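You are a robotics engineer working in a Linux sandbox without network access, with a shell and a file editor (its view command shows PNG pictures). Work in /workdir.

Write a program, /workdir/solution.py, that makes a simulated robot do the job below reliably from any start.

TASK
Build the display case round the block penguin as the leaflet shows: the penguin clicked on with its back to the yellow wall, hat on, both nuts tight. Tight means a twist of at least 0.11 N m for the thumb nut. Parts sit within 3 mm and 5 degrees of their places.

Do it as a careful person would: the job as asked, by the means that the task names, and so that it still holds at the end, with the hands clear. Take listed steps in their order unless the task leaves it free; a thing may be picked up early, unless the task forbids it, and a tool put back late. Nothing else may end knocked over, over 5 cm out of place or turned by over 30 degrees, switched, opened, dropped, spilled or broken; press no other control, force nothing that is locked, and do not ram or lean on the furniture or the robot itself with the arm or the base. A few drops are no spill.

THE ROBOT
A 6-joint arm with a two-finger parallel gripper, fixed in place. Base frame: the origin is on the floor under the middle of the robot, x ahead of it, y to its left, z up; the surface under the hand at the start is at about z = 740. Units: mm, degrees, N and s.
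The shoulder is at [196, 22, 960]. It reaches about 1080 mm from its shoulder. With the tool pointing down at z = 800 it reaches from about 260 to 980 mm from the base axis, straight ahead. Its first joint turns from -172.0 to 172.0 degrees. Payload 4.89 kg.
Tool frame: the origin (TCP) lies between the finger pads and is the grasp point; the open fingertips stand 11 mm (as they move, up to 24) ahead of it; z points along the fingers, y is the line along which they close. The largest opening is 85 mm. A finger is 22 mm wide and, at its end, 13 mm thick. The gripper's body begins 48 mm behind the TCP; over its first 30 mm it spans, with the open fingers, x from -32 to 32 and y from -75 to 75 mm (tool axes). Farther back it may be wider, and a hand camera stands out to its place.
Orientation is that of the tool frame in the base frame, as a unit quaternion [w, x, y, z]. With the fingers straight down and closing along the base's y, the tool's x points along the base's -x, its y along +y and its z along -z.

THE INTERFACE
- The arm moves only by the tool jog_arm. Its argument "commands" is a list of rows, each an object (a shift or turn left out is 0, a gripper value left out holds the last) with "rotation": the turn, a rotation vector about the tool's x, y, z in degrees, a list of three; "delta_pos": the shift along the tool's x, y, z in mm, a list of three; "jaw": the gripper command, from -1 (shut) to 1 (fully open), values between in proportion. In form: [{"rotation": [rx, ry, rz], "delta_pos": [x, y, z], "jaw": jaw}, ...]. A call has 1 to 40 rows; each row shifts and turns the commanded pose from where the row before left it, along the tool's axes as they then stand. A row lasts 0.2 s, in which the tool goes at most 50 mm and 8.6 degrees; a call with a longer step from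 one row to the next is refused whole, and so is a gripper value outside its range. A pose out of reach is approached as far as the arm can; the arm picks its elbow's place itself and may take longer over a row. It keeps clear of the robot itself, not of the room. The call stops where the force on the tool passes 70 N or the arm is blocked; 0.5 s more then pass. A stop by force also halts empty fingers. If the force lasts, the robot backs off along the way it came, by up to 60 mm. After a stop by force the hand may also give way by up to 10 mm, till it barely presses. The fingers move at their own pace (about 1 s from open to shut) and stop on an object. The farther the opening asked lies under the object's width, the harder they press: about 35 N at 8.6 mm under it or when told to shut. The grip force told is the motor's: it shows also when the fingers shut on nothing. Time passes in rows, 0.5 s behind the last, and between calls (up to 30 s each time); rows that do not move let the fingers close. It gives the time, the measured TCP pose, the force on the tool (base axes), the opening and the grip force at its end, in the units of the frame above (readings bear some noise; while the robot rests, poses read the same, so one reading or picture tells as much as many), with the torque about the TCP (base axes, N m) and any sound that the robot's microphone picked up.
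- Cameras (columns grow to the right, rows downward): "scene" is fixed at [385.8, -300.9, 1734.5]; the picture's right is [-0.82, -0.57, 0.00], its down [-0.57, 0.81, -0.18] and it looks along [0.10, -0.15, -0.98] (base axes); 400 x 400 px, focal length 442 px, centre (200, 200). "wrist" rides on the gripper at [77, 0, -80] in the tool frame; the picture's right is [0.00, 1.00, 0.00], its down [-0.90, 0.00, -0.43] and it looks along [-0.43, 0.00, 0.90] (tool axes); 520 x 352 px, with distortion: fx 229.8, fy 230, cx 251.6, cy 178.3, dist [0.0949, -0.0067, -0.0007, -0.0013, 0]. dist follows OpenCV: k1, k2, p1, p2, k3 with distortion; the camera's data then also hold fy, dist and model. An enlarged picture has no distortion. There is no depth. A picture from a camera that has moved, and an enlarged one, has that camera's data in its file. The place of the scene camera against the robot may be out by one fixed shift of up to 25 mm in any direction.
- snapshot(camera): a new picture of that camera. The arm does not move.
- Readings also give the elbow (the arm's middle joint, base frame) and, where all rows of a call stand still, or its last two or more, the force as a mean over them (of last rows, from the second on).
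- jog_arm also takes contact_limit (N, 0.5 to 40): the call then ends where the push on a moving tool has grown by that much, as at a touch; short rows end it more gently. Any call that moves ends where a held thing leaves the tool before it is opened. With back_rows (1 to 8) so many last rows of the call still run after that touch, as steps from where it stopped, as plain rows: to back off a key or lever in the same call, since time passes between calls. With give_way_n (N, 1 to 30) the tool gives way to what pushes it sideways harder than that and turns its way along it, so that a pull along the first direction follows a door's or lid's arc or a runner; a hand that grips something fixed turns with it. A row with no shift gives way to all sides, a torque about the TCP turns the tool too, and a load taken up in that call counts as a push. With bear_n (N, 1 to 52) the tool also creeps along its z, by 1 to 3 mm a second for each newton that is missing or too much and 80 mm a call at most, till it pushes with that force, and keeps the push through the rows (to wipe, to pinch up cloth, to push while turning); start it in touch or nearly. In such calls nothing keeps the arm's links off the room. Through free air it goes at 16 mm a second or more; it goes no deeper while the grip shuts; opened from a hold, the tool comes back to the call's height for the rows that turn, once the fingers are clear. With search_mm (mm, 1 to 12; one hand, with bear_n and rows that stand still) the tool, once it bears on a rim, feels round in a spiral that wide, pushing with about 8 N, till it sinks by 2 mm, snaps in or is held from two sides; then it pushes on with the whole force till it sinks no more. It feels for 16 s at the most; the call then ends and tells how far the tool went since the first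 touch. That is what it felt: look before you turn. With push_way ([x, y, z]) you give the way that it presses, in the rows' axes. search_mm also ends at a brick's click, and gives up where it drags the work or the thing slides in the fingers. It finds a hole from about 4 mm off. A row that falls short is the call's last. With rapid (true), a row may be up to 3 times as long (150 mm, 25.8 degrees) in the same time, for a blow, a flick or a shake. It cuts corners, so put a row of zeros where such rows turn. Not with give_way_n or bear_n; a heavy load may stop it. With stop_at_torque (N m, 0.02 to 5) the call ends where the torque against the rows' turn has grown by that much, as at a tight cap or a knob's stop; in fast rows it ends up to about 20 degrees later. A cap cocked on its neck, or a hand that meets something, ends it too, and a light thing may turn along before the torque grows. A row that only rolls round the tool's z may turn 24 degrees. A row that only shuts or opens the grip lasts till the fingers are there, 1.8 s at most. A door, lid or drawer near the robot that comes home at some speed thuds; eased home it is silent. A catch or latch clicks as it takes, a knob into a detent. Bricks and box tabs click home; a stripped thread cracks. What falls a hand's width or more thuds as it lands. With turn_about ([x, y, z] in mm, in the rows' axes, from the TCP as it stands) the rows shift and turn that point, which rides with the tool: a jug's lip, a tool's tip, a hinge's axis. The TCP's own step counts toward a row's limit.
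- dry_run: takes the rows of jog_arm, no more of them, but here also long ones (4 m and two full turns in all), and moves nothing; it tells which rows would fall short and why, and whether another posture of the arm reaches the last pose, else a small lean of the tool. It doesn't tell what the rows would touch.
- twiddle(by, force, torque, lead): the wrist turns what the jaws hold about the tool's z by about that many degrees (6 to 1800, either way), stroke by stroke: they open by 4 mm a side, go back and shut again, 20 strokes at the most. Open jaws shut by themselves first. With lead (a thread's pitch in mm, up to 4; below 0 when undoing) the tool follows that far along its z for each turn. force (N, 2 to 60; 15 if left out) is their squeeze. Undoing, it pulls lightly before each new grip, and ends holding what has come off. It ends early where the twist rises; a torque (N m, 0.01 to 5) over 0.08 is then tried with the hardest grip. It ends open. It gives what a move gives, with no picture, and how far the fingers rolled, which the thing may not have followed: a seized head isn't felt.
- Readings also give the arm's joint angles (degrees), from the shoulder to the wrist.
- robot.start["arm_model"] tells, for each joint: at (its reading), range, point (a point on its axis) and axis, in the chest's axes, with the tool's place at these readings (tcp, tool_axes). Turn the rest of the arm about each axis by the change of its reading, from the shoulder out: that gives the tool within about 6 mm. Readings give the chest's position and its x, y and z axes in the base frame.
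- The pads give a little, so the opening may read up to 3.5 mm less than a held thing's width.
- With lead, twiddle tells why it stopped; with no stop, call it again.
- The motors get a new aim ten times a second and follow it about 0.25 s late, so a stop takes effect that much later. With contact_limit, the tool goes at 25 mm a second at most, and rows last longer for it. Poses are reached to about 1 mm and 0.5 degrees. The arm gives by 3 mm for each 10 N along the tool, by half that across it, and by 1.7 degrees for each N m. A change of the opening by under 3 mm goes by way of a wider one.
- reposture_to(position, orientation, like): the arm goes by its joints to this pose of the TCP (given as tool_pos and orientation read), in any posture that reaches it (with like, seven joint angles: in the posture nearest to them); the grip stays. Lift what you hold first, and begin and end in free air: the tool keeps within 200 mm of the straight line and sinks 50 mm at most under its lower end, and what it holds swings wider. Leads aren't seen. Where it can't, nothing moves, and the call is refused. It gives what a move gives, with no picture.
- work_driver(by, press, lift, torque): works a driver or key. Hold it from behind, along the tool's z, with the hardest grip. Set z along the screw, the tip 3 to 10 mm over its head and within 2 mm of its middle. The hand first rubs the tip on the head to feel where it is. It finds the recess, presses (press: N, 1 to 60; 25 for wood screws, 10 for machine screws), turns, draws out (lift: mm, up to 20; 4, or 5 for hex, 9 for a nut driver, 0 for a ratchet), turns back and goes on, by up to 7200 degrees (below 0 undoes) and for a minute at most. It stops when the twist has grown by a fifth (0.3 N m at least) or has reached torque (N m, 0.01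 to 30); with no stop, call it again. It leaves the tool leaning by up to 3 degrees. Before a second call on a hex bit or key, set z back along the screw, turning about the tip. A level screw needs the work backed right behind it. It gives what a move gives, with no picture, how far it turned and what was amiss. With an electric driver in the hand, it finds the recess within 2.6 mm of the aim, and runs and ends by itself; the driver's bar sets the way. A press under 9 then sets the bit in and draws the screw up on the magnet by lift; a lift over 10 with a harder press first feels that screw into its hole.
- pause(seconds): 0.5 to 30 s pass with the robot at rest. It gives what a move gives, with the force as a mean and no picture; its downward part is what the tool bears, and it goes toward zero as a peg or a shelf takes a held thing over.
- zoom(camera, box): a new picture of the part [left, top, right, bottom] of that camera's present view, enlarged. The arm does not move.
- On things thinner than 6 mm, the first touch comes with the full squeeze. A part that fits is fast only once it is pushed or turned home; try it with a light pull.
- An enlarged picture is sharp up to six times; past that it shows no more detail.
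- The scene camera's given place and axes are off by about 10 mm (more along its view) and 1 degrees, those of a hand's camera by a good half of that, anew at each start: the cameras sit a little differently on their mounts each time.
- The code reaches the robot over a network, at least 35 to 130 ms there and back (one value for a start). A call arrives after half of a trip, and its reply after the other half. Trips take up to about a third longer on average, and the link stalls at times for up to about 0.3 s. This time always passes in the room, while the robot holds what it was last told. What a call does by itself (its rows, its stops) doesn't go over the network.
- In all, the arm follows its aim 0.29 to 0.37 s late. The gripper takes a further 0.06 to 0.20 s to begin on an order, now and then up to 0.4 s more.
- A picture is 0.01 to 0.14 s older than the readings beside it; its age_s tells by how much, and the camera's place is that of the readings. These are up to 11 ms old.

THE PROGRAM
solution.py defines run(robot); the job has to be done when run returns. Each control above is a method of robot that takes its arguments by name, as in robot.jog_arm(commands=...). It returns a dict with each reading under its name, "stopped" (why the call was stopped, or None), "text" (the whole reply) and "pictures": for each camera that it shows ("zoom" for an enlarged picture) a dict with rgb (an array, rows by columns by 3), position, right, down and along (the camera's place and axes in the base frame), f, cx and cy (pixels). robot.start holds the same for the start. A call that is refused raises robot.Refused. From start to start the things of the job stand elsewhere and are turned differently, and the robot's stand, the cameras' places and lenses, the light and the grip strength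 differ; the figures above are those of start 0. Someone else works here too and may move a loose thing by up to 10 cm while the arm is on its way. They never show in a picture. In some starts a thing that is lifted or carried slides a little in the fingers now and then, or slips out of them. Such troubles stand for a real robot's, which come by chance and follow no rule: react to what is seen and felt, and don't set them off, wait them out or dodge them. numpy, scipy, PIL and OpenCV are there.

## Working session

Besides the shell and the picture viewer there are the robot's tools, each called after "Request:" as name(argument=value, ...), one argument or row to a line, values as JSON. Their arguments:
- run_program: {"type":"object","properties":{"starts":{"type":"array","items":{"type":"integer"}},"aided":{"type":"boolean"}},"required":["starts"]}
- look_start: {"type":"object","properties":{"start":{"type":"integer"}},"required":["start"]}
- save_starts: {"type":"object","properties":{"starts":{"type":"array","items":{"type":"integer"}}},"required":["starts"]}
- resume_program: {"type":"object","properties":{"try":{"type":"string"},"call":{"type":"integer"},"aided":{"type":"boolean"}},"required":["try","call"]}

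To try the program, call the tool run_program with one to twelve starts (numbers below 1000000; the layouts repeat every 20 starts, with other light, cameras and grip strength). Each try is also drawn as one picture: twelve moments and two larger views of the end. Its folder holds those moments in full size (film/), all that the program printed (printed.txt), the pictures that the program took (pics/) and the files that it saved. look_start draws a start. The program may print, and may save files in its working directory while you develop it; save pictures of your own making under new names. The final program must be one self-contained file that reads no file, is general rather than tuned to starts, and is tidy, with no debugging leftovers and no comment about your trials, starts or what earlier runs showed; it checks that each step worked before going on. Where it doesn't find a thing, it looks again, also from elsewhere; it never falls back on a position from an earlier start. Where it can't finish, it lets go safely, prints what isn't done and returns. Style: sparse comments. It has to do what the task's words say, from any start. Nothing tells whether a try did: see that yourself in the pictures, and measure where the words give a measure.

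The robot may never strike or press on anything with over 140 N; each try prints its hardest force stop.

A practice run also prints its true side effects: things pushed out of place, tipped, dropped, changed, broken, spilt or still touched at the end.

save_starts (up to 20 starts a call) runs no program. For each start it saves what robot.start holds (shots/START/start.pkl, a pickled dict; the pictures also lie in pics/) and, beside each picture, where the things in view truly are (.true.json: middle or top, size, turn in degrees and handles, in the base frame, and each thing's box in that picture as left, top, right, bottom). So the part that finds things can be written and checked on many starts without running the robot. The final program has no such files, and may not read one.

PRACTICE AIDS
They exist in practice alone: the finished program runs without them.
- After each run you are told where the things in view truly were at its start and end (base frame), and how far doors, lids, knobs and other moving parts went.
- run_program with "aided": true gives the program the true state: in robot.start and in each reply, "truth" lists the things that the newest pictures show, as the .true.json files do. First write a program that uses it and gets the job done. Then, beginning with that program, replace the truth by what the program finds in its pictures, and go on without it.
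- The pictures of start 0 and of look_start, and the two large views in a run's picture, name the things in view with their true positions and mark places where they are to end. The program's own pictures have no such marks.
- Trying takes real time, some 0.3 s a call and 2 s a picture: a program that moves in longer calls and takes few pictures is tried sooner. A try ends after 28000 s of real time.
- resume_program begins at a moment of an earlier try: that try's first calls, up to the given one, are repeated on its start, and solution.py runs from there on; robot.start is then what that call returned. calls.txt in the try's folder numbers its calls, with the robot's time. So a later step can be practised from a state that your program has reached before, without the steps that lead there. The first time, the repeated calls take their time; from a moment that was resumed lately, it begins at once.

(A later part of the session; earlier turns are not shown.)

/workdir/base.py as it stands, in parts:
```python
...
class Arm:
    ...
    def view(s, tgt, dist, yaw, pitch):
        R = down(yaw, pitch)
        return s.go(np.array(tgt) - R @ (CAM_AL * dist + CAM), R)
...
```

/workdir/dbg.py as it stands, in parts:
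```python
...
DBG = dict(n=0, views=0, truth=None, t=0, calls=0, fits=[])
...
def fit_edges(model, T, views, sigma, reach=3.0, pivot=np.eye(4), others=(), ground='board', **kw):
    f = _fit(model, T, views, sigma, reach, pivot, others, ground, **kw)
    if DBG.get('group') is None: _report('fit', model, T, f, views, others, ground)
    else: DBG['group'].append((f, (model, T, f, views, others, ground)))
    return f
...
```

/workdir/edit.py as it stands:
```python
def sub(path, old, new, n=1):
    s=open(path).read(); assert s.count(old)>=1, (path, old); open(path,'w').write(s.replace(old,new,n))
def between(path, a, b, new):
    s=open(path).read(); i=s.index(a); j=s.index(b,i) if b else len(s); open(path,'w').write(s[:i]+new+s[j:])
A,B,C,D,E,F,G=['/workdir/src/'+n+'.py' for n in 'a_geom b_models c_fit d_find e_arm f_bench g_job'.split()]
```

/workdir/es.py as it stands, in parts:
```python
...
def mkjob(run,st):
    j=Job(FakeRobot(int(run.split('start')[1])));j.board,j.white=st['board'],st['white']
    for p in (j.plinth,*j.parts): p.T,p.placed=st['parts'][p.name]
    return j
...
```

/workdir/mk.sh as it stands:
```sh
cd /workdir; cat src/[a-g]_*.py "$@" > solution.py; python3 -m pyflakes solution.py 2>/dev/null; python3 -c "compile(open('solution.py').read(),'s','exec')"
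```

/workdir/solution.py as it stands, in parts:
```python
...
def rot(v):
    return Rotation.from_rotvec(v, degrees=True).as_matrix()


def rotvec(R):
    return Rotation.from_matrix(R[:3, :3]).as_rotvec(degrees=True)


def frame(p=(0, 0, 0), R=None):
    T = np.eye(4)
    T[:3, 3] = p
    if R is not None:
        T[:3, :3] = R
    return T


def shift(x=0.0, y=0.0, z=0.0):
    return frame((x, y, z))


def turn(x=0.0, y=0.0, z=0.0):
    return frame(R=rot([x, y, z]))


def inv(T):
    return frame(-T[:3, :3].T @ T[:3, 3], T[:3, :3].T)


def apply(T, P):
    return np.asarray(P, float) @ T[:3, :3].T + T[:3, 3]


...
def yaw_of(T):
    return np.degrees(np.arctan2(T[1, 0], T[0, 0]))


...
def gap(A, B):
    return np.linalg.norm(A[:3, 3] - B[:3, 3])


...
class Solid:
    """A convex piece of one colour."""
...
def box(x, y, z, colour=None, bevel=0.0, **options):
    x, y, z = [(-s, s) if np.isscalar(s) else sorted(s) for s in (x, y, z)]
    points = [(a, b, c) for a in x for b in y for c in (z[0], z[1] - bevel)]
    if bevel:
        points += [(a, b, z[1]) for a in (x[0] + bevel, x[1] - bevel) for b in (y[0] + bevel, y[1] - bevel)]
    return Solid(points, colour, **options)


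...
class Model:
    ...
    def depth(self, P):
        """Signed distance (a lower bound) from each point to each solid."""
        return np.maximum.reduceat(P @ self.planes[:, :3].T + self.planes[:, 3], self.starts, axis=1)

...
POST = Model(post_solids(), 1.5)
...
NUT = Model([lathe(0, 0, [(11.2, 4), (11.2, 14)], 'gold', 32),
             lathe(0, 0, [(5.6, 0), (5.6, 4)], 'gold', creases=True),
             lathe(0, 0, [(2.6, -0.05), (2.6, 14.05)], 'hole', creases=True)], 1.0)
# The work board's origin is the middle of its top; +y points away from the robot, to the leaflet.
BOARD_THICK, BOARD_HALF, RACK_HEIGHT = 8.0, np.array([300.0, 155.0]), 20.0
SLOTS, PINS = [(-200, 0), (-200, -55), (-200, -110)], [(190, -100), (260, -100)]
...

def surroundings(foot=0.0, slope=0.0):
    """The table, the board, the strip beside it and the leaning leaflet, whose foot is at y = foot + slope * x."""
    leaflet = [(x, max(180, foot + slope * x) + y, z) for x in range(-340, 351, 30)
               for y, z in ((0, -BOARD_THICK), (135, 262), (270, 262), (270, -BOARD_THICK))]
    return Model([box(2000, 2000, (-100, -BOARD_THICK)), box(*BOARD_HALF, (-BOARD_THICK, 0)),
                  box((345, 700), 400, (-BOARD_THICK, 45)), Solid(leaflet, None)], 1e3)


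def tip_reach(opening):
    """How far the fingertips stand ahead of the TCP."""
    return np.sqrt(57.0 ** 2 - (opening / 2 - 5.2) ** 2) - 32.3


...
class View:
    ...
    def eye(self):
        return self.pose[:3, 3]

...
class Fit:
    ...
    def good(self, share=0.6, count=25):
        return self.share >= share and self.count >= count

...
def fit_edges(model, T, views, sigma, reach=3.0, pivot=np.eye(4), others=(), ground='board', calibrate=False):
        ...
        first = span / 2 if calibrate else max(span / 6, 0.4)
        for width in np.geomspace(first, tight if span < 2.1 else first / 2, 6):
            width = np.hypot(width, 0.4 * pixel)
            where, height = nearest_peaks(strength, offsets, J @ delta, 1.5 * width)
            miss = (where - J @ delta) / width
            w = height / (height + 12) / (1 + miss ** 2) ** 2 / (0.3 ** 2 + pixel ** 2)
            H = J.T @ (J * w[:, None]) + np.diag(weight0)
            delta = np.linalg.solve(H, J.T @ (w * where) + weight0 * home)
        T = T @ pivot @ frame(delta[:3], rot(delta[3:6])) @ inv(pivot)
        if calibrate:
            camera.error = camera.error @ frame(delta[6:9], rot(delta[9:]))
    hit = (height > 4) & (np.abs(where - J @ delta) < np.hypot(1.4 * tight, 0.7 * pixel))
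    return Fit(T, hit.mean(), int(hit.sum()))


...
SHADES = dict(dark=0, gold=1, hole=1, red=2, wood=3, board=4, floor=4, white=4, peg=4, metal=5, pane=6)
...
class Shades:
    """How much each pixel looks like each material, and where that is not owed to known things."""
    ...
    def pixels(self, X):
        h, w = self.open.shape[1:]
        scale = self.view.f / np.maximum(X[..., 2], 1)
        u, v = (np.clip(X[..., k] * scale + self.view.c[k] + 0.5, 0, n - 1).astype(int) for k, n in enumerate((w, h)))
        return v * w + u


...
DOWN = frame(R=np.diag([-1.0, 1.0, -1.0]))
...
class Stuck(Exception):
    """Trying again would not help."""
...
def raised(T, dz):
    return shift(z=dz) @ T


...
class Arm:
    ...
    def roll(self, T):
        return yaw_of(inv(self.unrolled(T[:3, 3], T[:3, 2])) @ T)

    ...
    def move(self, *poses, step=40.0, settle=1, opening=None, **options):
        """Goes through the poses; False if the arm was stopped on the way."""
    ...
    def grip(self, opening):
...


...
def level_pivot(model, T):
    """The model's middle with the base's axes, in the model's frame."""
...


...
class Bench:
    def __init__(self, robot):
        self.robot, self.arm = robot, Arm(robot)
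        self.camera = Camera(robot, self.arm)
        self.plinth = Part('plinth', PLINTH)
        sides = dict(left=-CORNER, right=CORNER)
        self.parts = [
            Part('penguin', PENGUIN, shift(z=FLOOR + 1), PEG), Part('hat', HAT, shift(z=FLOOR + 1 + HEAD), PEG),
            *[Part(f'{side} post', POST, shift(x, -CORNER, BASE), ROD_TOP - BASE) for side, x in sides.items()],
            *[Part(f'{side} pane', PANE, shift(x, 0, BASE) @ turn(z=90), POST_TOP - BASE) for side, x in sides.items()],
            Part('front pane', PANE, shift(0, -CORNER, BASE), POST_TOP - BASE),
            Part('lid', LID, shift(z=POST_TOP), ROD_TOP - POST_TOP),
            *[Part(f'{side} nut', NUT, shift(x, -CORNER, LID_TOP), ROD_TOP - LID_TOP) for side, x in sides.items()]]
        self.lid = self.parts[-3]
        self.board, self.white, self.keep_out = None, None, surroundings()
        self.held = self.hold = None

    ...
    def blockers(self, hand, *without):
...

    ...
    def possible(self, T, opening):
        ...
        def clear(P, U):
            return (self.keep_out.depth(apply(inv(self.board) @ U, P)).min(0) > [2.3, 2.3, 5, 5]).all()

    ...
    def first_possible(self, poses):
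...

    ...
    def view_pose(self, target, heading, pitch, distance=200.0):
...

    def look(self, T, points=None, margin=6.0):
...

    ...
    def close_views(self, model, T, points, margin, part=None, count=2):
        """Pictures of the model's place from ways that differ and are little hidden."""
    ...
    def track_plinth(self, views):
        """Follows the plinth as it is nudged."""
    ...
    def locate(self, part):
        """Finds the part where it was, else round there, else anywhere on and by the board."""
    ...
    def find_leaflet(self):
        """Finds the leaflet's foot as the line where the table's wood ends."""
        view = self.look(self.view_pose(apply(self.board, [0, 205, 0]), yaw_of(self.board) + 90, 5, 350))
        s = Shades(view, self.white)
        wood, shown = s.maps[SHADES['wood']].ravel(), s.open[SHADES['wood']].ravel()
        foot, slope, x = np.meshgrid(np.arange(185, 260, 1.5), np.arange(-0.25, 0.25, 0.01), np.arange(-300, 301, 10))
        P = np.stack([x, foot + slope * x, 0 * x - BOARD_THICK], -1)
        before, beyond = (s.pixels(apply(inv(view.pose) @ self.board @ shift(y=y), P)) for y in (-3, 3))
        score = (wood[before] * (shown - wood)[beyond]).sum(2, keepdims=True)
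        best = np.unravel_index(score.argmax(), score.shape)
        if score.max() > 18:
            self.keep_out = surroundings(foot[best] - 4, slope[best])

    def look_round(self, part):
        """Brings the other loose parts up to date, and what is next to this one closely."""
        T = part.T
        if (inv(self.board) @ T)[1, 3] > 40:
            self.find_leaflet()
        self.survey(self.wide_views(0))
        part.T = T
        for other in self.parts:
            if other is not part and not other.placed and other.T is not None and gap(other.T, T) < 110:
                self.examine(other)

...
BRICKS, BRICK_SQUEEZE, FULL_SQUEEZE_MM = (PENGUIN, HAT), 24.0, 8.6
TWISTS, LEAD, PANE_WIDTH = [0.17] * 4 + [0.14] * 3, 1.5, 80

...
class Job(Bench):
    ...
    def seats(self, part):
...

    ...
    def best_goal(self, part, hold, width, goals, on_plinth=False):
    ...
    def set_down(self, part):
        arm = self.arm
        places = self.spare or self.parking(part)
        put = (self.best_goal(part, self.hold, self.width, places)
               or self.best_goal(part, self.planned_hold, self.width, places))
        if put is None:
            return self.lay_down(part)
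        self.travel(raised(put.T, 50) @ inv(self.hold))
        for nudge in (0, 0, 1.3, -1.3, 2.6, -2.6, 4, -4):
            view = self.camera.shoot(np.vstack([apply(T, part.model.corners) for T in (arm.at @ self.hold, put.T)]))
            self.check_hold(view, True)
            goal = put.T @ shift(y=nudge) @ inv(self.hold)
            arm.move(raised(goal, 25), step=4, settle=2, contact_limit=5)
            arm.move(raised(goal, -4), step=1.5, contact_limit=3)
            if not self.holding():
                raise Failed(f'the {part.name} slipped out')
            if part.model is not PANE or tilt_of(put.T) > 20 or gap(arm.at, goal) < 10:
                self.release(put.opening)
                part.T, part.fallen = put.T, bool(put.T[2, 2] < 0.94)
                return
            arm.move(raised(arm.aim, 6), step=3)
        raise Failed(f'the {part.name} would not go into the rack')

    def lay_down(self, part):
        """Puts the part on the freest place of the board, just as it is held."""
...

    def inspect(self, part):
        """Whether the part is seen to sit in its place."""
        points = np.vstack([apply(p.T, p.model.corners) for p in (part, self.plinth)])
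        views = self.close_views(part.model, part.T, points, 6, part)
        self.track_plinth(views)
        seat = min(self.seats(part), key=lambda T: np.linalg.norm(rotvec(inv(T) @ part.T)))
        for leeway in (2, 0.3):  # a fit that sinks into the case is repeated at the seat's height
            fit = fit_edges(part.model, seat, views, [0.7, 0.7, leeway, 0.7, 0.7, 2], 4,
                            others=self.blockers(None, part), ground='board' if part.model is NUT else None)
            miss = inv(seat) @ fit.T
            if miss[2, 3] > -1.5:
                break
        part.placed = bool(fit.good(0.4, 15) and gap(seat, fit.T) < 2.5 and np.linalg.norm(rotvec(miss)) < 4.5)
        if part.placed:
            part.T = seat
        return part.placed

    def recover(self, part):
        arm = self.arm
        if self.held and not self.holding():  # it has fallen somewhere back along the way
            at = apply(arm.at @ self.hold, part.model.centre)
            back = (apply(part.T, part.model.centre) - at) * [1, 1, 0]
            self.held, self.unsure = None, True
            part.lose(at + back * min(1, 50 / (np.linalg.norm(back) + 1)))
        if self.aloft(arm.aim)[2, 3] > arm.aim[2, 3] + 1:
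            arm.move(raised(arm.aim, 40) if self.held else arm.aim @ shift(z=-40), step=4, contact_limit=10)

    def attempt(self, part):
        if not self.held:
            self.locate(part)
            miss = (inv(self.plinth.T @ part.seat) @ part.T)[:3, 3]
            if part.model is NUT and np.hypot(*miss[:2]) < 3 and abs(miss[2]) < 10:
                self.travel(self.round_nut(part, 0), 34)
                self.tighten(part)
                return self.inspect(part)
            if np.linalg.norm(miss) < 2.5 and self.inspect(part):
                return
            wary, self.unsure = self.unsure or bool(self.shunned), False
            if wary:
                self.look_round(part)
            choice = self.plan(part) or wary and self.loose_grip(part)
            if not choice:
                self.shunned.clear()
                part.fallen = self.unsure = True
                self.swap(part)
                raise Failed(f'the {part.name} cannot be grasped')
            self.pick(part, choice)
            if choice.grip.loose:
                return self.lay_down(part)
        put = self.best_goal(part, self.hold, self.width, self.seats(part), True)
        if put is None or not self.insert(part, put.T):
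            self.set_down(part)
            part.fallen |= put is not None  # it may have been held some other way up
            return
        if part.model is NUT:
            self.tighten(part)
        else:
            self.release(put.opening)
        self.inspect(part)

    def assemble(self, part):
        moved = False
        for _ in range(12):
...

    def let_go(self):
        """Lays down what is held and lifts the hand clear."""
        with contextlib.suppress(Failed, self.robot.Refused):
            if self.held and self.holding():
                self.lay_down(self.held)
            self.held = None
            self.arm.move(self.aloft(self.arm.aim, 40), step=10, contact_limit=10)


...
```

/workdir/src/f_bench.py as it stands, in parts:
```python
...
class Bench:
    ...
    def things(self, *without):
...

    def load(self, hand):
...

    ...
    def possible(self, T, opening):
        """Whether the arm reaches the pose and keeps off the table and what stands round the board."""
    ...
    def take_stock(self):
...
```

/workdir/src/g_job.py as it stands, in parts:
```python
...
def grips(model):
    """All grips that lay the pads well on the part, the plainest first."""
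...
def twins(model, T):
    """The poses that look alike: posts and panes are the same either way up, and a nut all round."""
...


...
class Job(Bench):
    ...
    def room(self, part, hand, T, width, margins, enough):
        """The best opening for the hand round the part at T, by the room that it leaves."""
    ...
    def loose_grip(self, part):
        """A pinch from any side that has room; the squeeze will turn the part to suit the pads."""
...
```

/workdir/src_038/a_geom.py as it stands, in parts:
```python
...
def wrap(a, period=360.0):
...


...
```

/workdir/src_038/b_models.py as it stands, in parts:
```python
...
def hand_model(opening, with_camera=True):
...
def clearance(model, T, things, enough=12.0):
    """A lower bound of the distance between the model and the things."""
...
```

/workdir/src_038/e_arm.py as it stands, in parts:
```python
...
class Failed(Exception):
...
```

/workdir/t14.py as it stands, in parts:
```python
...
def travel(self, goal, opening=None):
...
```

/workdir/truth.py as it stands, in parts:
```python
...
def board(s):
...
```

```bash
cd /workdir && sh mk.sh && python3 - <<'EOF'
import numpy as np, solution as S
T=S.shift(100,-500,750)@S.turn(20,88,41)
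for k in range(9):
    for stages in (10,3):
        p=S.level_pivot(S.POST,T)
        for _ in range(stages): T=T@p@S.turn(0.01,0.02,0.01)@S.inv(p)
    print(k+1,'measures: error of the rotation matrix %.1e'%np.abs(T[:3,:3]@T[:3,:3].T-np.eye(3)).max())
    if k==7: break
EOF
python3 - <<'EOF'
import os; os.chdir('/workdir')
from edit import *
sub(C,"""        T = T @ pivot @ frame(delta[:3], rot(delta[3:6])) @ inv(pivot)
""","""        T = T @ pivot @ frame(delta[:3], rot(delta[3:6])) @ inv(pivot)
        T = frame(T[:3, 3], rot(rotvec(T)))  # rounding errors would multiply from fit to fit
""")
between(B,'def surroundings(','def tip_reach(','''def surroundings(leaflet=(0.0, 0.0), bare=(STRIP, 0.0)):
    """The table, the board, the leaning leaflet and the cluttered strip beside the board.

    leaflet is the place and the slope of its foot; the strip is bare up to bare's x round its y.
    """
    (foot, slope), (edge, middle), height = leaflet, bare, (-BOARD_THICK, 45)
    corners = [(x, max(180, foot + slope * x) + y, z) for x in range(-340, 351, 30)
               for y, z in ((0, -BOARD_THICK), (135, 262), (270, 262), (270, -BOARD_THICK))]
    strip = [box((edge, 700), 600, height)] + [box((STRIP, 700), (middle + s * 110, s * 600), height) for s in (-1, 1)]
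    return Model([box(2000, 2000, (-100, -BOARD_THICK)), box(*BOARD_HALF, (-BOARD_THICK, 0)), Solid(corners, None)]
                 + strip, 1e3)


''')
sub(B,"BOARD_THICK, BOARD_HALF, RACK_HEIGHT = 8.0, np.array([300.0, 155.0]), 20.0","BOARD_THICK, BOARD_HALF, RACK_HEIGHT, STRIP = 8.0, np.array([300.0, 155.0]), 20.0, 345.0")
sub(F,"self.board, self.white, self.keep_out = None, None, surroundings()","self.board, self.white, self.limits, self.keep_out = None, None, {}, surroundings()")
sub(F,"> [2.3, 2.3, 5, 5]).all()","> [2.3, 2.3, 5, 5, 5, 5]).all()")
sub(F,"""            self.keep_out = surroundings(foot[best] - 4, slope[best])
""","""            self.limits['leaflet'] = foot[best] - 4, slope[best]

    def find_clutter(self, part):
        \"\"\"Finds how far the table is bare beside the board, abreast of the part.\"\"\"
        middle = apply(inv(self.board) @ part.T, part.model.centre)[1]
        xs, ys = np.arange(STRIP, 520, 5), np.clip(middle + np.arange(-110, 111, 5), -150, 150)
        spots = self.spots(xs, ys)
        bare = part.model.depth(apply(inv(part.T), spots)).min(1) < 14
        poses = (self.view_pose(spots.mean(0), yaw_of(self.board) + h, -20, 300) for h in (0, 45, -45, 90, -90))
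        for T in self.first_possible(poses):
            s = Shades(self.look(T), self.white)
            bare |= s.maps[SHADES['wood']].ravel()[s.pixels(apply(inv(s.view.pose), spots))] > 0.3
        cluttered = (~bare).reshape(len(ys), -1).sum(0) > 1
        self.limits['bare'] = max(STRIP, xs[cluttered].min(initial=xs[-1]) - 5), middle
""")
sub(F,"""        if (inv(self.board) @ T)[1, 3] > 40:
            self.find_leaflet()
""","""        x, y, _ = apply(inv(self.board) @ T, part.model.centre)
        if y > 30:
            self.find_leaflet()
        if x > 250:
            self.find_clutter(part)
        self.keep_out = surroundings(**self.limits)
""")
between(G,'    def inspect(self, part):','    def recover(self, part):','''    def seen_at_seat(self, part):
        """The part's seat, and the edge fit of what is seen there."""
        points = np.vstack([apply(p.T, p.model.corners) for p in (part, self.plinth)])
        views = self.close_views(part.model, part.T, points, 6, part)
        self.track_plinth(views)
        seat = min(self.seats(part), key=lambda T: np.linalg.norm(rotvec(inv(T) @ part.T)))
        for leeway in (2, 0.3):  # a fit that sinks into the case is repeated at the seat's height
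            fit = fit_edges(part.model, seat, views, [0.7, 0.7, leeway, 0.7, 0.7, 2], 4,
                            others=self.blockers(None, part), ground='board' if part.model is NUT else None)
            if (inv(seat) @ fit.T)[2, 3] > -1.5:
                break
        return seat, fit

    def inspect(self, part):
        """Whether the part is seen to sit in its place."""
        seat, fit = self.seen_at_seat(part)
        askew = np.linalg.norm(rotvec(inv(seat) @ fit.T))
        part.placed = bool(fit.good(0.4, 15) and gap(seat, fit.T) < 2.5 and askew < 4.5)
        if part.placed:
            part.T = seat
        return part.placed

    def square(self, post):
        """Whether the post stands square; if the panes have turned it, it is taken by two edges and turned back."""
        arm, (seat, fit) = self.arm, self.seen_at_seat(post)
        askew = yaw_of(inv(seat) @ fit.T)
        if abs(askew) < 2.2 or not fit.good(0.5):
            return fit.good(0.5)
        outward = yaw_of(self.plinth.T) + np.degrees(np.arctan2(post.seat[1, 3], post.seat[0, 3]))
        top = shift(*apply(fit.T, [0, 0, 90 + tip_reach(POST_ACROSS)])) @ turn(z=outward)
        G = min((shift(x=5) @ turn(z=yaw) @ DOWN for yaw in (0, 180)), key=lambda U: abs(arm.roll(top @ U)))
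        start = top @ turn(z=askew) @ G
        self.travel(raised(start, 25), POST_ACROSS + 9)
        if arm.move(start, step=3, settle=2, contact_limit=4):
            arm.grip(POST_ACROSS - 4)
            arm.move(top @ G, settle=3, contact_limit=10)
            arm.grip(POST_ACROSS + 9)
        arm.move(raised(arm.aim, 25), step=5, contact_limit=6)
        return False

''')
sub(G,"TWISTS, LEAD, PANE_WIDTH = [0.17] * 4 + [0.14] * 3, 1.5, 80","TWISTS, LEAD, PANE_WIDTH, POST_ACROSS = [0.17] * 4 + [0.14] * 3, 1.5, 80, 25")
sub(G,"""    def attempt(self, part):
        if not self.held:""","""    def attempt(self, part):
        \"\"\"One try to bring the part to its seat; True if it is then seen there.\"\"\"
        if not self.held:""")
sub(G,"""and self.inspect(part):
                return
""","""and self.inspect(part):
                return True
""")
sub(G,"""                return self.lay_down(part)
        put = self.best_goal(part, self.hold, self.width, self.seats(part), True)""","""                self.lay_down(part)
                return False
        put = self.best_goal(part, self.hold, self.width, self.seats(part), True)""")
sub(G,"""some other way up
            return
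""","""some other way up
            return False
""")
between(G,"""        self.inspect(part)

    def assemble(""","    def let_go(","""        return self.inspect(part)

    def persist(self, step, part, tries):
        \"\"\"Repeats a step till it works, and recovers from what goes wrong in it.\"\"\"
        moved = False
        for _ in range(tries):
            try:
                if moved:
                    self.locate(self.plinth)
                moved = False
                if step(part):
                    return True
            except Stuck:
                raise
            except Exception as trouble:
                print(f'{part.name}: {trouble}')
                moved |= isinstance(trouble, Moved)
                self.recover(part)
        return False

    def assemble(self, part):
        for post in [p for p in self.parts if p.model is POST and part is self.lid]:
            if not self.persist(self.square, post, 5):
                print(f'The {post.name} may not stand square.')
        if not self.persist(self.attempt, part, 12):
            raise Stuck(f'the {part.name} could not be fitted')

""")
EOF
sh mk.sh; awk 'length>120' solution.py; cat t15.py; cat t14.py; sed -n '/^def _traced/,/^_check/p' dbg.py | head -50
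```

```text
1 measures: error of the rotation matrix 1.6e-14
2 measures: error of the rotation matrix 2.3e-12
3 measures: error of the rotation matrix 3.4e-10
4 measures: error of the rotation matrix 5.1e-08
5 measures: error of the rotation matrix 7.5e-06
6 measures: error of the rotation matrix 1.1e-03
7 measures: error of the rotation matrix 1.5e-01
8 measures: error of the rotation matrix 4.3e+08

_release = Job.release
def release(self, opening):
    r = self.robot.jog_arm(commands=[{}, {}]); note('before release', r['mean force'], r['torque'])
    _release(self, opening)
Job.release = release
def _run(robot):
    job = Job(robot)
    job.take_stock()
    for part in job.parts[2:7]:
        job.assemble(part)
    print('Not done:', [p.name for p in job.parts[2:7] if not p.placed])

DROPS = (1,)
_travel = Job.travel
def travel(self, goal, opening=None):
    arm, part = self.arm, self.held
    if part is None or part not in self.to_drop: return _travel(self, goal, opening)
    self.to_drop.remove(part)
    for _ in range(200):
        T = self.board @ shift(self.rng.uniform(-200, 200), self.rng.uniform(160, 175), 70) @ turn(z=self.rng.uniform(0, 360)) @ turn(y=self.rng.uniform(-30, 30)) @ turn(x=self.rng.uniform(-20, 20)) @ inv(self.hold)
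        if self.possible(T, 50) and clearance(hand_model(50), T, self.things(part)) > 10 and clearance(part.model, T @ self.hold, self.things(part), 60) > 55: break
    _travel(self, T)
    arm.grip(self.width + 6)
    raise Failed('TEST DROP')
Job.travel = travel
def _run(robot):
    job = Job(robot)
    job.take_stock()
    job.rng = np.random.default_rng(int(time.time() * 1000))
    job.to_drop = [job.parts[k] for k in DROPS]
    for part in job.parts[:max(DROPS) + 1]:
        try: job.assemble(part)
        except Stuck as e:
            print('STUCK', e); job.let_go(); break
    print('Not done:', [p.name for p in job.parts[:2] if not p.placed])
def _traced(cls, name):
    inner = getattr(cls, name)
    def outer(self, *a, **k):
        note('>', name, *[x.name for x in a if isinstance(x, Part)]); t = time.process_time()
        try: r = inner(self, *a, **k)
        except (Failed, Stuck) as e:
            note('< FAILED', name, e); raise
        except Exception:
            note('CRASH', traceback.format_exc()); print('CRASH'); raise
        if name == 'survey':
            for p in (self.plinth, *self.parts):
                if p.T is not None and not p.placed and p.model not in (POST, PANE): note('   ', p.name, p.T[:3, 3].round(), round(yaw_of(p.T)), round(tilt_of(p.T)), _versus(p.model, p.T, sum([v.truth or [] for v in a[0]], [])))
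        if name == 'calibrate': note('    camera', P6(self.camera.error), r)
        if name == 'plan' and r: note('    grasp merit %.1f open %d at %s lean %.0f' % (r.merit, r.opening, r.grip.pose[:3, 3].round(), lean_of(r.grip.pose)))
        if name == 'inspect': note('    placed', r)
        if time.process_time() - t > 3: note('<', name, 'cpu %.1f' % (time.process_time() - t))
        pickle.dump(dict(board=self.board, white=self.white, error=self.camera.error, parts={p.name: (p.T, p.placed) for p in (self.plinth, *self.parts)}), open('s%03d.pkl' % DBG['views'], 'wb'))
        return r
    setattr(cls, name, outer)
_top = globals().get('Job', Bench)
for _n in ('measure', 'check_hold'):
    if hasattr(_top, _n): _grouped(_top, _n)
for _n in ('survey', 'calibrate', 'examine', 'hunt', 'plan', 'pick', 'insert', 'set_down', 'tighten', 'release', 'inspect', 'recover', 'drag', 'lay_down', 'look_round', 'swap', 'find_leaflet', 'loose_grip'):
    if hasattr(_top, _n): _traced(_top, _n)
_check = Job.check_hold
```

```bash
cd /workdir && sed -i "s/'find_leaflet', 'loose_grip'/'find_leaflet', 'loose_grip', 'square', 'find_clutter'/" dbg.py && cat > t17.py <<'EOF'

_travel = Job.travel
def travel(self, goal, opening=None):
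    arm, part = self.arm, self.held
    if part is None or part not in self.to_drop: return _travel(self, goal, opening)
    self.to_drop.remove(part)
    for _ in range(200):
        side = self.rng.choice([-1, 1])
        T = self.board @ shift(self.rng.uniform(316, 332), self.rng.uniform(-110, -20) * side, -1) @ turn(z=90 * side + self.rng.uniform(-10, 10)) @ turn(y=35) @ turn(z=self.rng.integers(4) * 90) @ inv(self.hold)
        if self.possible(T, 40) and clearance(hand_model(40), T, self.things(part)) > 10: break
    else:
        print('no drop'); return _travel(self, goal, opening)
    _travel(self, T)
    arm.grip(self.width + 16)
    raise Failed('TEST DROP')
Job.travel = travel
_clutter = Job.find_clutter
def find_clutter(self, part):
    _clutter(self, part); print('bare', np.round(self.limits['bare']), 'part', apply(inv(self.board) @ part.T, part.model.centre).round())
Job.find_clutter = find_clutter
_seen = Job.seen_at_seat
def seen_at_seat(self, part):
    seat, fit = _seen(self, part)
    if self.squaring:
        tr = DBG['truth']; pl = [t for t in tr if t['name'] == 'case plinth']
        me = [t for t in tr if t['name'] == 'corner post' and np.linalg.norm(t['centre'][:2] - seat[:2, 3]) < 9]
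        print(' ', part.name[0], 'share %.2f askew %.1f' % (fit.share, yaw_of(inv(seat) @ fit.T)), 'true', wrap(me[0]['yaw'] - pl[0]['yaw'], 90) if me and pl else '?', 'FAKE %d' % self.fake if self.fake else '')
    if self.fake:
        fit.T = seat @ turn(z=self.fake); self.fake = 0
    return seat, fit
Job.seen_at_seat = seen_at_seat
def _run(robot):
    job = Job(robot)
    job.squaring = job.fake = 0
    job.take_stock()
    job.rng = np.random.default_rng(int(time.time() * 1000))
    job.to_drop = [job.parts[3]]
    for part in job.parts[2:7]:
        try: job.assemble(part)
        except Stuck as e:
            print('STUCK', e); job.let_go(); return
    job.squaring = 1
    for post in job.parts[2:4]:
        job.fake = job.rng.choice([-6, 6])
        print(job.persist(job.square, post, 5))
    for post in job.parts[2:4]:
        job.seen_at_seat(post)
EOF
sh mk.sh dbg.py t17.py
```

```text
(no output)
```

Request:
run_program(
  starts=[78,80,76,67,75,68],
  aided=true,
)

```text
start 78: the program ran to its end; ended at 740 s after 368 calls; force stops 0; side effects: none; picture: runs/043_start78/film.png
truly, at the start (base frame, mm): case plinth middle [350.0, -421.0, 815.0], turned 39.0 degrees; corner post middle [223.0, -470.0, 798.0], turned -137.0 degrees; corner post middle [171.0, -518.0, 798.0], turned -137.0 degrees; acrylic pane middle [503.0, -199.0, 797.0], turned -137.0 degrees; acrylic pane middle [540.0, -240.0, 797.0], turned -137.0 degrees; acrylic pane middle [578.0, -280.0, 797.0], turned -137.0 degrees; case lid middle [323.0, -623.0, 761.0], turned -133.0 degrees; block penguin middle [606.0, -393.0, 786.0], turned -6.0 degrees; red bobble hat middle [386.0, -525.0, 760.0], turned 16.0 degrees; thumb nut middle [485.0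, -360.0, 755.0], turned 137.0 degrees; thumb nut middle [530.0, -468.0, 755.0], turned -176.0 degrees; case work board middle [430.0, -415.0, 754.0], turned -137.0 degrees
truly, at the end (base frame, mm): case plinth middle [350.0, -420.0, 815.0], turned 39.0 degrees; corner post middle [344.0, -485.0, 818.0], turned 130.0 degrees; corner post middle [415.0, -427.0, 818.0], turned -51.0 degrees; acrylic pane middle [380.0, -456.0, 817.0], turned -140.0 degrees; acrylic pane middle [386.0, -391.0, 817.0], turned -50.0 degrees; acrylic pane middle [315.0, -450.0, 817.0], turned -51.0 degrees; case lid middle [323.0, -623.0, 761.0], turned -133.0 degrees; block penguin middle [606.0, -393.0, 786.0], turned -6.0 degrees; red bobble hat middle [386.0, -525.0, 760.0], turned 16.0 degrees; thumb nut middle [485.0, -359.0, 755.0], turned 137.0 degrees; thumb nut middle [530.0, -468.0, 755.0], turned -176.0 degrees; case work board middle [430.0, -415.0, 754.0], turned -137.0 degrees; case leaflet middle [705.0, -606.0, 873.0], turned -123.0 degrees
left post: stopped in row 8: the held thing left the tool; the commanded pose is now the measured one
right post: stopped in row 16: the held thing left the tool; the commanded pose is now the measured one
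bare [365. -87.] part [251. -87.   9.]
  l share 0.81 askew -0.8 true 0.0 FAKE -6
  l share 0.88 askew 5.1 true 6.0 
  l share 0.88 askew 0.3 true 1.0 
True
  r share 0.84 askew -0.8 true 0.0 FAKE 6
  r share 0.81 askew -5.0 true -5.0 
  r share 0.87 askew -0.7 true 0.0 
True
  l share 0.89 askew 0.3 true 1.0 
  r share 0.85 askew -0.9 true 0.0 
cpu 113 wall 621 pics 96

start 80: the program ran to its end; ended at 671 s after 297 calls; force stops 0; side effects: none; picture: runs/043_start80/film.png
truly, at the start (base frame, mm): case plinth middle [463.0, -407.0, 815.0], turned 133.0 degrees; corner post middle [296.0, -499.0, 798.0], turned -135.0 degrees; corner post middle [246.0, -548.0, 798.0], turned -135.0 degrees; acrylic pane middle [567.0, -218.0, 797.0], turned -135.0 degrees; acrylic pane middle [606.0, -257.0, 797.0], turned -135.0 degrees; acrylic pane middle [644.0, -296.0, 797.0], turned -135.0 degrees; case lid middle [361.0, -682.0, 761.0], turned -147.0 degrees; block penguin middle [386.0, -505.0, 786.0], turned -123.0 degrees; red bobble hat middle [589.0, -480.0, 760.0], turned 12.0 degrees; thumb nut middle [370.0, -326.0, 747.0], turned 141.0 degrees; thumb nut middle [337.0, -440.0, 755.0], turned -36.0 degrees; folded yellow t-shirt middle [117.0, -760.0, 771.0], turned -134.0 degrees; folded yellow t-shirt middle [127.0, -764.0, 750.0], turned -136.0 degrees
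truly, at the end (base frame, mm): case plinth middle [463.0, -407.0, 815.0], turned 133.0 degrees; corner post middle [529.0, -410.0, 818.0], turned -47.0 degrees; corner post middle [243.0, -631.0, 749.0], turned -137.0 degrees; acrylic pane middle [567.0, -218.0, 797.0], turned -135.0 degrees; acrylic pane middle [606.0, -257.0, 797.0], turned -135.0 degrees; acrylic pane middle [644.0, -296.0, 797.0], turned -135.0 degrees; case lid middle [362.0, -683.0, 761.0], turned -145.0 degrees; block penguin middle [386.0, -505.0, 786.0], turned -123.0 degrees; red bobble hat middle [589.0, -480.0, 760.0], turned 12.0 degrees; thumb nut middle [370.0, -326.0, 747.0], turned 141.0 degrees; thumb nut middle [337.0, -440.0, 755.0], turned -36.0 degrees; case work board middle [501.0, -436.0, 754.0], turned -135.0 degrees; folded yellow t-shirt middle [117.0, -760.0, 771.0], turned -134.0 degrees; folded yellow t-shirt middle [127.0, -764.0, 750.0], turned -136.0 degrees; crumpled yellow t-shirt middle [319.0, -938.0, 773.0]; case leaflet middle [748.0, -634.0, 873.0], turned -136.0 degrees
right post: TEST DROP
bare [405. -44.] part [321. -44.   2.]
right post: the right post cannot be grasped
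bare [405. -44.] part [321. -44.   1.]
right post: the right post cannot be grasped
bare [405. -43.] part [321. -43.   1.]
right post: the right post cannot be grasped
bare [405. -44.] part [321. -44.   1.]
right post: the right post cannot be grasped
bare [400. -43.] part [321. -43.   1.]
right post: the right post cannot be grasped
bare [405. -44.] part [321. -44.   1.]
right post: the right post cannot be grasped
bare [405. -44.] part [321. -44.   1.]
right post: the right post cannot be grasped
bare [405. -44.] part [321. -44.   1.]
right post: the right post cannot be grasped
bare [405. -44.] part [321. -44.   2.]
right post: the right post cannot be grasped
bare [405. -44.] part [321. -44.   2.]
right post: the right post cannot be grasped
bare [405. -44.] part [321. -44.   1.]
right post: the right post cannot be grasped
STUCK the right post could not be fitted
cpu 221 wall 612 pics 94

start 76: the program ran to its end; ended at 632 s after 297 calls; force stops 0; side effects: none; picture: runs/043_start76/film.png
truly, at the start (base frame, mm): case plinth middle [556.0, -363.0, 815.0], turned 128.0 degrees; corner post middle [306.0, -395.0, 798.0], turned -137.0 degrees; corner post middle [254.0, -442.0, 798.0], turned -137.0 degrees; acrylic pane middle [587.0, -124.0, 797.0], turned -137.0 degrees; acrylic pane middle [624.0, -164.0, 797.0], turned -137.0 degrees; acrylic pane middle [661.0, -205.0, 797.0], turned -137.0 degrees; case lid middle [367.0, -507.0, 761.0], turned 118.0 degrees; block penguin middle [340.0, -362.0, 786.0], turned -54.0 degrees; red bobble hat middle [355.0, -256.0, 757.0], turned -126.0 degrees; thumb nut middle [421.0, -290.0, 755.0], turned -62.0 degrees; thumb nut middle [480.0, -248.0, 755.0], turned -170.0 degrees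; case work board middle [513.0, -339.0, 754.0], turned -137.0 degrees
truly, at the end (base frame, mm): case plinth middle [556.0, -363.0, 815.0], turned 128.0 degrees; corner post middle [620.0, -370.0, 818.0], turned -52.0 degrees; corner post middle [288.0, -577.0, 749.0], turned -115.0 degrees; acrylic pane middle [587.0, -124.0, 797.0], turned -137.0 degrees; acrylic pane middle [624.0, -164.0, 797.0], turned -137.0 degrees; acrylic pane middle [661.0, -205.0, 797.0], turned -137.0 degrees; case lid middle [367.0, -507.0, 761.0], turned 118.0 degrees; block penguin middle [339.0, -362.0, 786.0], turned -54.0 degrees; red bobble hat middle [355.0, -256.0, 757.0], turned -126.0 degrees; thumb nut middle [421.0, -290.0, 755.0], turned -62.0 degrees; thumb nut middle [480.0, -248.0, 755.0], turned -170.0 degrees; case leaflet middle [631.0, -628.0, 873.0], turned -135.0 degrees; folded yellow t-shirt middle [152.0, -654.0, 771.0], turned -134.0 degrees; case work board middle [513.0, -339.0, 754.0], turned -137.0 degrees; folded yellow t-shirt middle [162.0, -658.0, 750.0], turned -136.0 degrees; crumpled yellow t-shirt middle [354.0, -832.0, 773.0]
right post: TEST DROP
bare [375.  22.] part [327.  22.   1.]
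right post: the right post cannot be grasped
bare [375.  22.] part [327.  22.   1.]
right post: the right post cannot be grasped
bare [375.  22.] part [327.  22.   1.]
right post: the right post cannot be grasped
bare [375.  22.] part [327.  22.   1.]
right post: the right post cannot be grasped
bare [375.  22.] part [327.  22.   1.]
right post: the right post cannot be grasped
bare [375.  22.] part [327.  22.   1.]
right post: the right post cannot be grasped
bare [375.  22.] part [327.  22.   1.]
right post: the right post cannot be grasped
bare [375.  22.] part [327.  22.   1.]
right post: the right post cannot be grasped
bare [375.  22.] part [327.  22.   1.]
right post: the right post cannot be grasped
bare [375.  22.] part [327.  22.   1.]
right post: the right post cannot be grasped
bare [375.  22.] part [327.  22.   1.]
right post: the right post cannot be grasped
STUCK the right post could not be fitted
cpu 193 wall 604 pics 94

start 67: the program ran to its end; ended at 532 s after 288 calls; force stops 0; side effects: none; picture: runs/043_start67/film.png
truly, at the start (base frame, mm): case plinth middle [422.0, -308.0, 815.0], turned -124.0 degrees; corner post middle [240.0, -399.0, 798.0], turned -137.0 degrees; corner post middle [189.0, -446.0, 798.0], turned -137.0 degrees; acrylic pane middle [519.0, -126.0, 797.0], turned -137.0 degrees; acrylic pane middle [556.0, -166.0, 797.0], turned -137.0 degrees; acrylic pane middle [594.0, -207.0, 797.0], turned -137.0 degrees; case lid middle [365.0, -513.0, 761.0], turned -138.0 degrees; block penguin middle [224.0, -535.0, 786.0], turned 30.0 degrees; red bobble hat middle [604.0, -103.0, 760.0], turned 159.0 degrees; thumb nut middle [684.0, -250.0, 755.0], turned -84.0 degrees; thumb nut middle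 [548.0, -362.0, 755.0], turned 18.0 degrees; folded yellow t-shirt middle [81.0, -654.0, 771.0], turned -134.0 degrees; folded yellow t-shirt middle [91.0, -658.0, 750.0], turned -136.0 degrees; crumpled yellow t-shirt middle [284.0, -832.0, 773.0]; case work board middle [447.0, -342.0, 754.0], turned -137.0 degrees; case leaflet middle [643.0, -587.0, 873.0], turned -129.0 degrees
truly, at the end (base frame, mm): case plinth middle [422.0, -308.0, 815.0], turned -124.0 degrees; corner post middle [409.0, -244.0, 818.0], turned -32.0 degrees; corner post middle [358.0, -320.0, 818.0], turned -34.0 degrees; acrylic pane middle [384.0, -282.0, 817.0], turned -124.0 degrees; acrylic pane middle [397.0, -346.0, 817.0], turned -33.0 degrees; acrylic pane middle [448.0, -269.0, 817.0], turned -35.0 degrees; case lid middle [365.0, -513.0, 761.0], turned -138.0 degrees; block penguin middle [224.0, -535.0, 786.0], turned 30.0 degrees; red bobble hat middle [604.0, -103.0, 760.0], turned 159.0 degrees; thumb nut middle [684.0, -250.0, 755.0], turned -84.0 degrees; thumb nut middle [548.0, -362.0, 755.0], turned 18.0 degrees; case work board middle [447.0, -342.0, 754.0], turned -137.0 degrees; case leaflet middle [643.0, -587.0, 873.0], turned -129.0 degrees
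no drop
  l share 0.88 askew -1.7 true -1.0 FAKE -6
  l share 0.94 askew 4.0 true 5.0 
  l share 0.93 askew 1.0 true 2.0 
True
  r share 0.91 askew 0.1 true 1.0 FAKE 6
  r share 0.90 askew -5.0 true -5.0 
  r share 0.93 askew -0.2 true 0.0 
True
  l share 0.92 askew 1.3 true 2.0 
  r share 0.93 askew -0.1 true 0.0 
cpu 62 wall 436 pics 73

start 75: the program ran to its end; ended at 746 s after 363 calls; force stops 0; side effects: none; picture: runs/043_start75/film.png
truly, at the start (base frame, mm): case plinth middle [420.0, -262.0, 815.0], turned -136.0 degrees; corner post middle [253.0, -362.0, 798.0], turned -136.0 degrees; corner post middle [203.0, -411.0, 798.0], turned -136.0 degrees; acrylic pane middle [525.0, -84.0, 797.0], turned -136.0 degrees; acrylic pane middle [564.0, -123.0, 797.0], turned -136.0 degrees; acrylic pane middle [602.0, -162.0, 797.0], turned -136.0 degrees; case lid middle [336.0, -531.0, 761.0], turned 49.0 degrees; block penguin middle [277.0, -313.0, 786.0], turned 141.0 degrees; red bobble hat middle [661.0, -332.0, 758.0], turned -54.0 degrees; thumb nut middle [626.0, -276.0, 755.0], turned -24.0 degrees; thumb nut middle [500.0, -157.0, 755.0], turned -45.0 degrees; case work board middle [458.0, -301.0, 754.0], turned -136.0 degrees; case leaflet middle [693.0, -539.0, 873.0], turned -126.0 degrees
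truly, at the end (base frame, mm): case plinth middle [420.0, -262.0, 815.0], turned -136.0 degrees; corner post middle [421.0, -196.0, 818.0], turned -45.0 degrees; corner post middle [225.0, -527.0, 749.0], turned -134.0 degrees; acrylic pane middle [525.0, -84.0, 797.0], turned -136.0 degrees; acrylic pane middle [564.0, -123.0, 797.0], turned -136.0 degrees; acrylic pane middle [602.0, -162.0, 797.0], turned -136.0 degrees; case lid middle [336.0, -531.0, 761.0], turned 49.0 degrees; block penguin middle [277.0, -313.0, 786.0], turned 141.0 degrees; red bobble hat middle [662.0, -332.0, 757.0], turned -53.0 degrees; thumb nut middle [626.0, -276.0, 755.0], turned -24.0 degrees; thumb nut middle [500.0, -157.0, 755.0], turned -45.0 degrees; folded yellow t-shirt middle [117.0, -618.0, 771.0], turned -134.0 degrees; folded yellow t-shirt middle [127.0, -623.0, 750.0], turned -136.0 degrees; crumpled yellow t-shirt middle [319.0, -796.0, 773.0]; case work board middle [458.0, -301.0, 754.0], turned -136.0 degrees
right post: TEST DROP
bare [365.  -2.] part [324.  -2.   2.]
right post: the right post cannot be grasped
bare [365.  -1.] part [324.  -1.   1.]
right post: the right post cannot be grasped
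bare [365.  -1.] part [324.  -1.   1.]
right post: the right post cannot be grasped
bare [365.  -2.] part [324.  -2.   1.]
right post: the right post cannot be grasped
bare [365.  -1.] part [324.  -1.   1.]
right post: the right post cannot be grasped
bare [365.  -2.] part [324.  -2.   2.]
right post: the right post cannot be grasped
bare [365.  -1.] part [324.  -1.   1.]
right post: the right post cannot be grasped
bare [365.  -2.] part [324.  -2.   1.]
right post: the right post cannot be grasped
bare [365.  -1.] part [324.  -1.   1.]
right post: the right post cannot be grasped
bare [365.  -1.] part [324.  -1.   1.]
right post: the right post cannot be grasped
bare [365.  -1.] part [324.  -1.   1.]
right post: the right post cannot be grasped
STUCK the right post could not be fitted
cpu 231 wall 666 pics 115

start 68: the program ran to its end; ended at 568 s after 287 calls; force stops 0; side effects: none; picture: runs/043_start68/film.png
truly, at the start (base frame, mm): case plinth middle [434.0, -372.0, 815.0], turned -30.0 degrees; corner post middle [284.0, -489.0, 798.0], turned -138.0 degrees; corner post middle [232.0, -537.0, 798.0], turned -138.0 degrees; acrylic pane middle [566.0, -220.0, 797.0], turned -138.0 degrees; acrylic pane middle [603.0, -261.0, 797.0], turned -138.0 degrees; acrylic pane middle [640.0, -301.0, 797.0], turned -138.0 degrees; case lid middle [285.0, -615.0, 761.0], turned 47.0 degrees; block penguin middle [379.0, -687.0, 786.0], turned 149.0 degrees; red bobble hat middle [709.0, -301.0, 760.0], turned -30.0 degrees; thumb nut middle [484.0, -566.0, 755.0], turned 136.0 degrees; thumb nut middle [627.0, -392.0, 755.0], turned -130.0 degrees; folded yellow t-shirt middle [117.0, -760.0, 771.0], turned -134.0 degrees; folded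 yellow t-shirt middle [127.0, -764.0, 750.0], turned -136.0 degrees
truly, at the end (base frame, mm): case plinth middle [434.0, -372.0, 815.0], turned -30.0 degrees; corner post middle [371.0, -389.0, 818.0], turned -29.0 degrees; corner post middle [451.0, -435.0, 818.0], turned -30.0 degrees; acrylic pane middle [411.0, -412.0, 817.0], turned -30.0 degrees; acrylic pane middle [475.0, -395.0, 817.0], turned -119.0 degrees; acrylic pane middle [394.0, -349.0, 817.0], turned -120.0 degrees; case lid middle [285.0, -615.0, 761.0], turned 47.0 degrees; block penguin middle [379.0, -687.0, 786.0], turned 149.0 degrees; red bobble hat middle [709.0, -301.0, 760.0], turned -30.0 degrees; thumb nut middle [484.0, -566.0, 755.0], turned 136.0 degrees; thumb nut middle [627.0, -392.0, 755.0], turned -130.0 degrees; case work board middle [492.0, -435.0, 754.0], turned -138.0 degrees; case leaflet middle [622.0, -738.0, 873.0], turned -137.0 degrees
right post: stopped in row 3: the force on the tool changed by as much as was asked; the commanded pose now lies on the row's line, as far along as the tool got
  l share 0.91 askew 0.5 true 1.0 FAKE -6
  l share 0.90 askew 5.4 true 6.0 
  l share 0.92 askew 0.4 true 1.0 
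True
  r share 0.80 askew -0.2 true 0.0 FAKE 6
  r share 0.81 askew -5.0 true -5.0 
  r share 0.80 askew -0.2 true 0.0 
True
  l share 0.88 askew 0.5 true 1.0 
  r share 0.82 askew -0.2 true 0.0 
cpu 61 wall 451 pics 70
```

```bash
cd /workdir && cat es.py | head -50; cat e30.py | head -30; ls runs/043_start80/s*.pkl | tail -2
```

```text
# offline survey check
from dev import *
import os,re,time
TN={v:k for k,v in NAMES.items()}
def mkjob(run,st):
    j=Job(FakeRobot(int(run.split('start')[1])));j.board,j.white=st['board'],st['white']
    for p in (j.plinth,*j.parts): p.T,p.placed=st['parts'][p.name]
    return j
def err(p,views,T=None):
    T=p.T if T is None else T
    if T is None: return 999,0,0
    name=[k for k in TN if globals()[k] is p.model][0];c=apply(T,p.model.centre)
    ts=[t for v in views for t in v.truth or [] if t['name']==TN[name]]
    if not ts: return -1,0,0
    t=min(ts,key=lambda t:np.linalg.norm(t['centre']-c))
    return np.linalg.norm(t['centre']-c-[0,0,1.5]),wrap(yaw_of(T)-t['yaw'],SYMMETRY[p.model]),t['tilt']
if __name__=='__main__':
  for run in [os.path.basename(r) for a in sys.argv[1:] for r in sorted(glob.glob('runs/'+a+'*'))]:
    fs=sorted(glob.glob(f'runs/{run}/s0[1-9]*.pkl'));st=pickle.load(open(fs[0],'rb'));t=time.time()
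    j=mkjob(run,st);vs=loadviews(run,[2,3,4]);j.plinth.T=None;j.reset_parts();j.survey(vs,j.plinth);e0=err(j.plinth,vs)
    vs[0].camera.error=st['error'];j.plinth.T=st['parts']['plinth'][0];j.reset_parts();j.survey(vs)
    print(run,'plinth %.0f/%.0f'%e0[:2],*['%s %.0f/%.0f'%(p.name,*err(p,vs)[:2]) for p in j.parts if p.model not in(POST,PANE)],'%.0fs'%(time.time()-t),flush=True)
# replay first hunts after drops
from es import *
def hunts(run):
    L=open(f'runs/{run}/log.txt').read().split('\n');out=[]
    for i,l in enumerate(L):
        m=re.search(r'> (hunt|examine) (.*)',l)
        if m:
            for l2 in L[i+1:i+9]:
                if '> ' in l2 and '->' not in l2: break
                v=re.search(r'measure \w+ v \[([\d, ]+)\]',l2)
                if v: out.append((m[1],m[2],list(map(int,v[1].split(',')))));break
    return out
def state(run,ids):
    fs=[f for f in sorted(glob.glob(f'runs/{run}/s[0-9]*.pkl')) if int(f[-7:-4])<ids[0]]
    return mkjob(run,pickle.load(open(fs[-1],'rb')))
def replay(run,kind,name,ids):
    j=state(run,ids);vs=loadviews(run,ids,usemount=True);p=[p for p in j.parts if p.name==name][0];p.fallen=True;m=p.model;t=time.time()
    if kind=='hunt':
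        mid=np.mean([v.on_plane(v.c,j.board[2,3]) for v in vs],0)
        A=sum(np.eye(3)-np.outer(v.pose[:3,2],v.pose[:3,2]) for v in vs);mid=np.linalg.solve(A,sum((np.eye(3)-np.outer(v.pose[:3,2],v.pose[:3,2]))@v.eye for v in vs))
        found=search(m,j.ways(p),j.spots_round(mid,130,max(m.radius/7,4),True),j.shades(vs,j.things(p)),6,12)
        f=j.best_of(p,[f for f in found[:4] if f[0]>.25],vs)
    else:
        A=sum(np.eye(3)-np.outer(v.pose[:3,2],v.pose[:3,2]) for v in vs);mid=np.linalg.solve(A,sum((np.eye(3)-np.outer(v.pose[:3,2],v.pose[:3,2]))@v.eye for v in vs))
        found=search(m,j.ways(p),j.spots_round(mid,29,3.5,True),j.shades(vs,j.things(p)),5,8)
        f=j.best_of(p,found[:3],vs)
    print(run,kind,name,ids,f and '%.2f err %.1f'%(f.share,err(p,vs,f.T)[0]),'%.0fs'%(time.time()-t),flush=True)
    return j,p,vs,f
if __name__=='__main__':
    for run,lo,hi in (('031_start6',138,160),('031_start9',16,75)):
runs/043_start80/s091.pkl
runs/043_start80/s094.pkl
```

```bash
cd /workdir && export OMP_NUM_THREADS=1 && cat > e44.py <<'EOF'
# how often a part lying by the board's rim can be taken at all
from es import *
run='043_start75';st=pickle.load(open(sorted(glob.glob(f'runs/{run}/s0*.pkl'))[0],'rb'))
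j=mkjob(run,st);j.keep_out=surroundings((205,0),(370,0))
for p in j.parts: p.T=None
rng=np.random.default_rng(1)
LIES={'penguin':[(0,0),(90,0),(-90,0),(0,90)],'hat':[(0,0),(90,0)],'left post':[(90,0)],'left pane':[(90,0)],'lid':[(0,0)],'left nut':[(0,0),(90,0),(180,0)]}
for name in sys.argv[1:]:
    p=[q for q in j.parts if q.name==name][0];m=p.model;t=time.time()
    for zone in ('side','front','back','far'):
        out=''
        for k in range(12):
            while True:
                lie=LIES[name][rng.integers(len(LIES[name]))]
                yaw=rng.uniform(0,360) if k%2 else 90*rng.integers(4)+rng.normal()*5
                R=turn(z=yaw)@turn(*lie,0)@shift(*-m.centre);P=apply(R,m.corners);g=rng.uniform(0,14)
                x,y={'side':(300+g-P[:,0].min(),rng.uniform(-100,100)),'far':(-300-g-P[:,0].max(),rng.uniform(-100,100)),
                     'front':(rng.uniform(-100,150),-155-g/2-P[:,1].max()),'back':(rng.uniform(-250,250),155+g-P[:,1].min())}[zone]
                T=shift(x,y,-8-P[:,2].min())@R;Q=apply(T,m.corners)
                if zone=='side' and Q[:,0].max()>368 or zone=='back' and Q[:,1].max()>206:
                    if rng.random()<0.02: T=None;break
                    continue
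                break
            if T is None: out+='-';continue
            p.T=j.board@T
            ok=any(j.room(p,U@g.pose,U,g.width,(18,12,7),8) for g in grips(m) for U in twins(m,p.T))
            out+='g' if ok else 'l' if j.loose_grip(p) else 'X'
        print(name,zone,out,'%.0fs'%(time.time()-t),flush=True)
    p.T=None
EOF
sh mk.sh; (python3 e44.py 'left post' 'left nut' lid > o1.txt &  python3 e44.py hat penguin 'left pane' > o2.txt; wait); cat o1.txt o2.txt
```

```text
left post side XXXXXXXXX-XX 5s
left post front ggggXgggggXg 7s
left post back XXXXXXXXXXXX 12s
left post far ggggggXgggXg 13s
left nut side ggllglgggggg 5s
left nut front gggllggggggl 9s
left nut back ggglgllgllgg 17s
left nut far gggggggggggg 19s
lid side ------------ 0s
lid front gggggggggggg 1s
lid back ------------ 1s
lid far gggggggggggg 1s
hat side ggggggggglgl 2s
hat front gggggggggggg 3s
hat back ggglggggglgg 5s
hat far gggggggggggg 5s
penguin side gXgXgXXggggg 3s
penguin front gggggggggggg 4s
penguin back g-g-g-gggggg 5s
penguin far gggggggggggg 5s
left pane side ------------ 0s
left pane front XgggggXgXgXg 1s
left pane back ------------ 2s
left pane far ggXgXgXgggXg 2s
```

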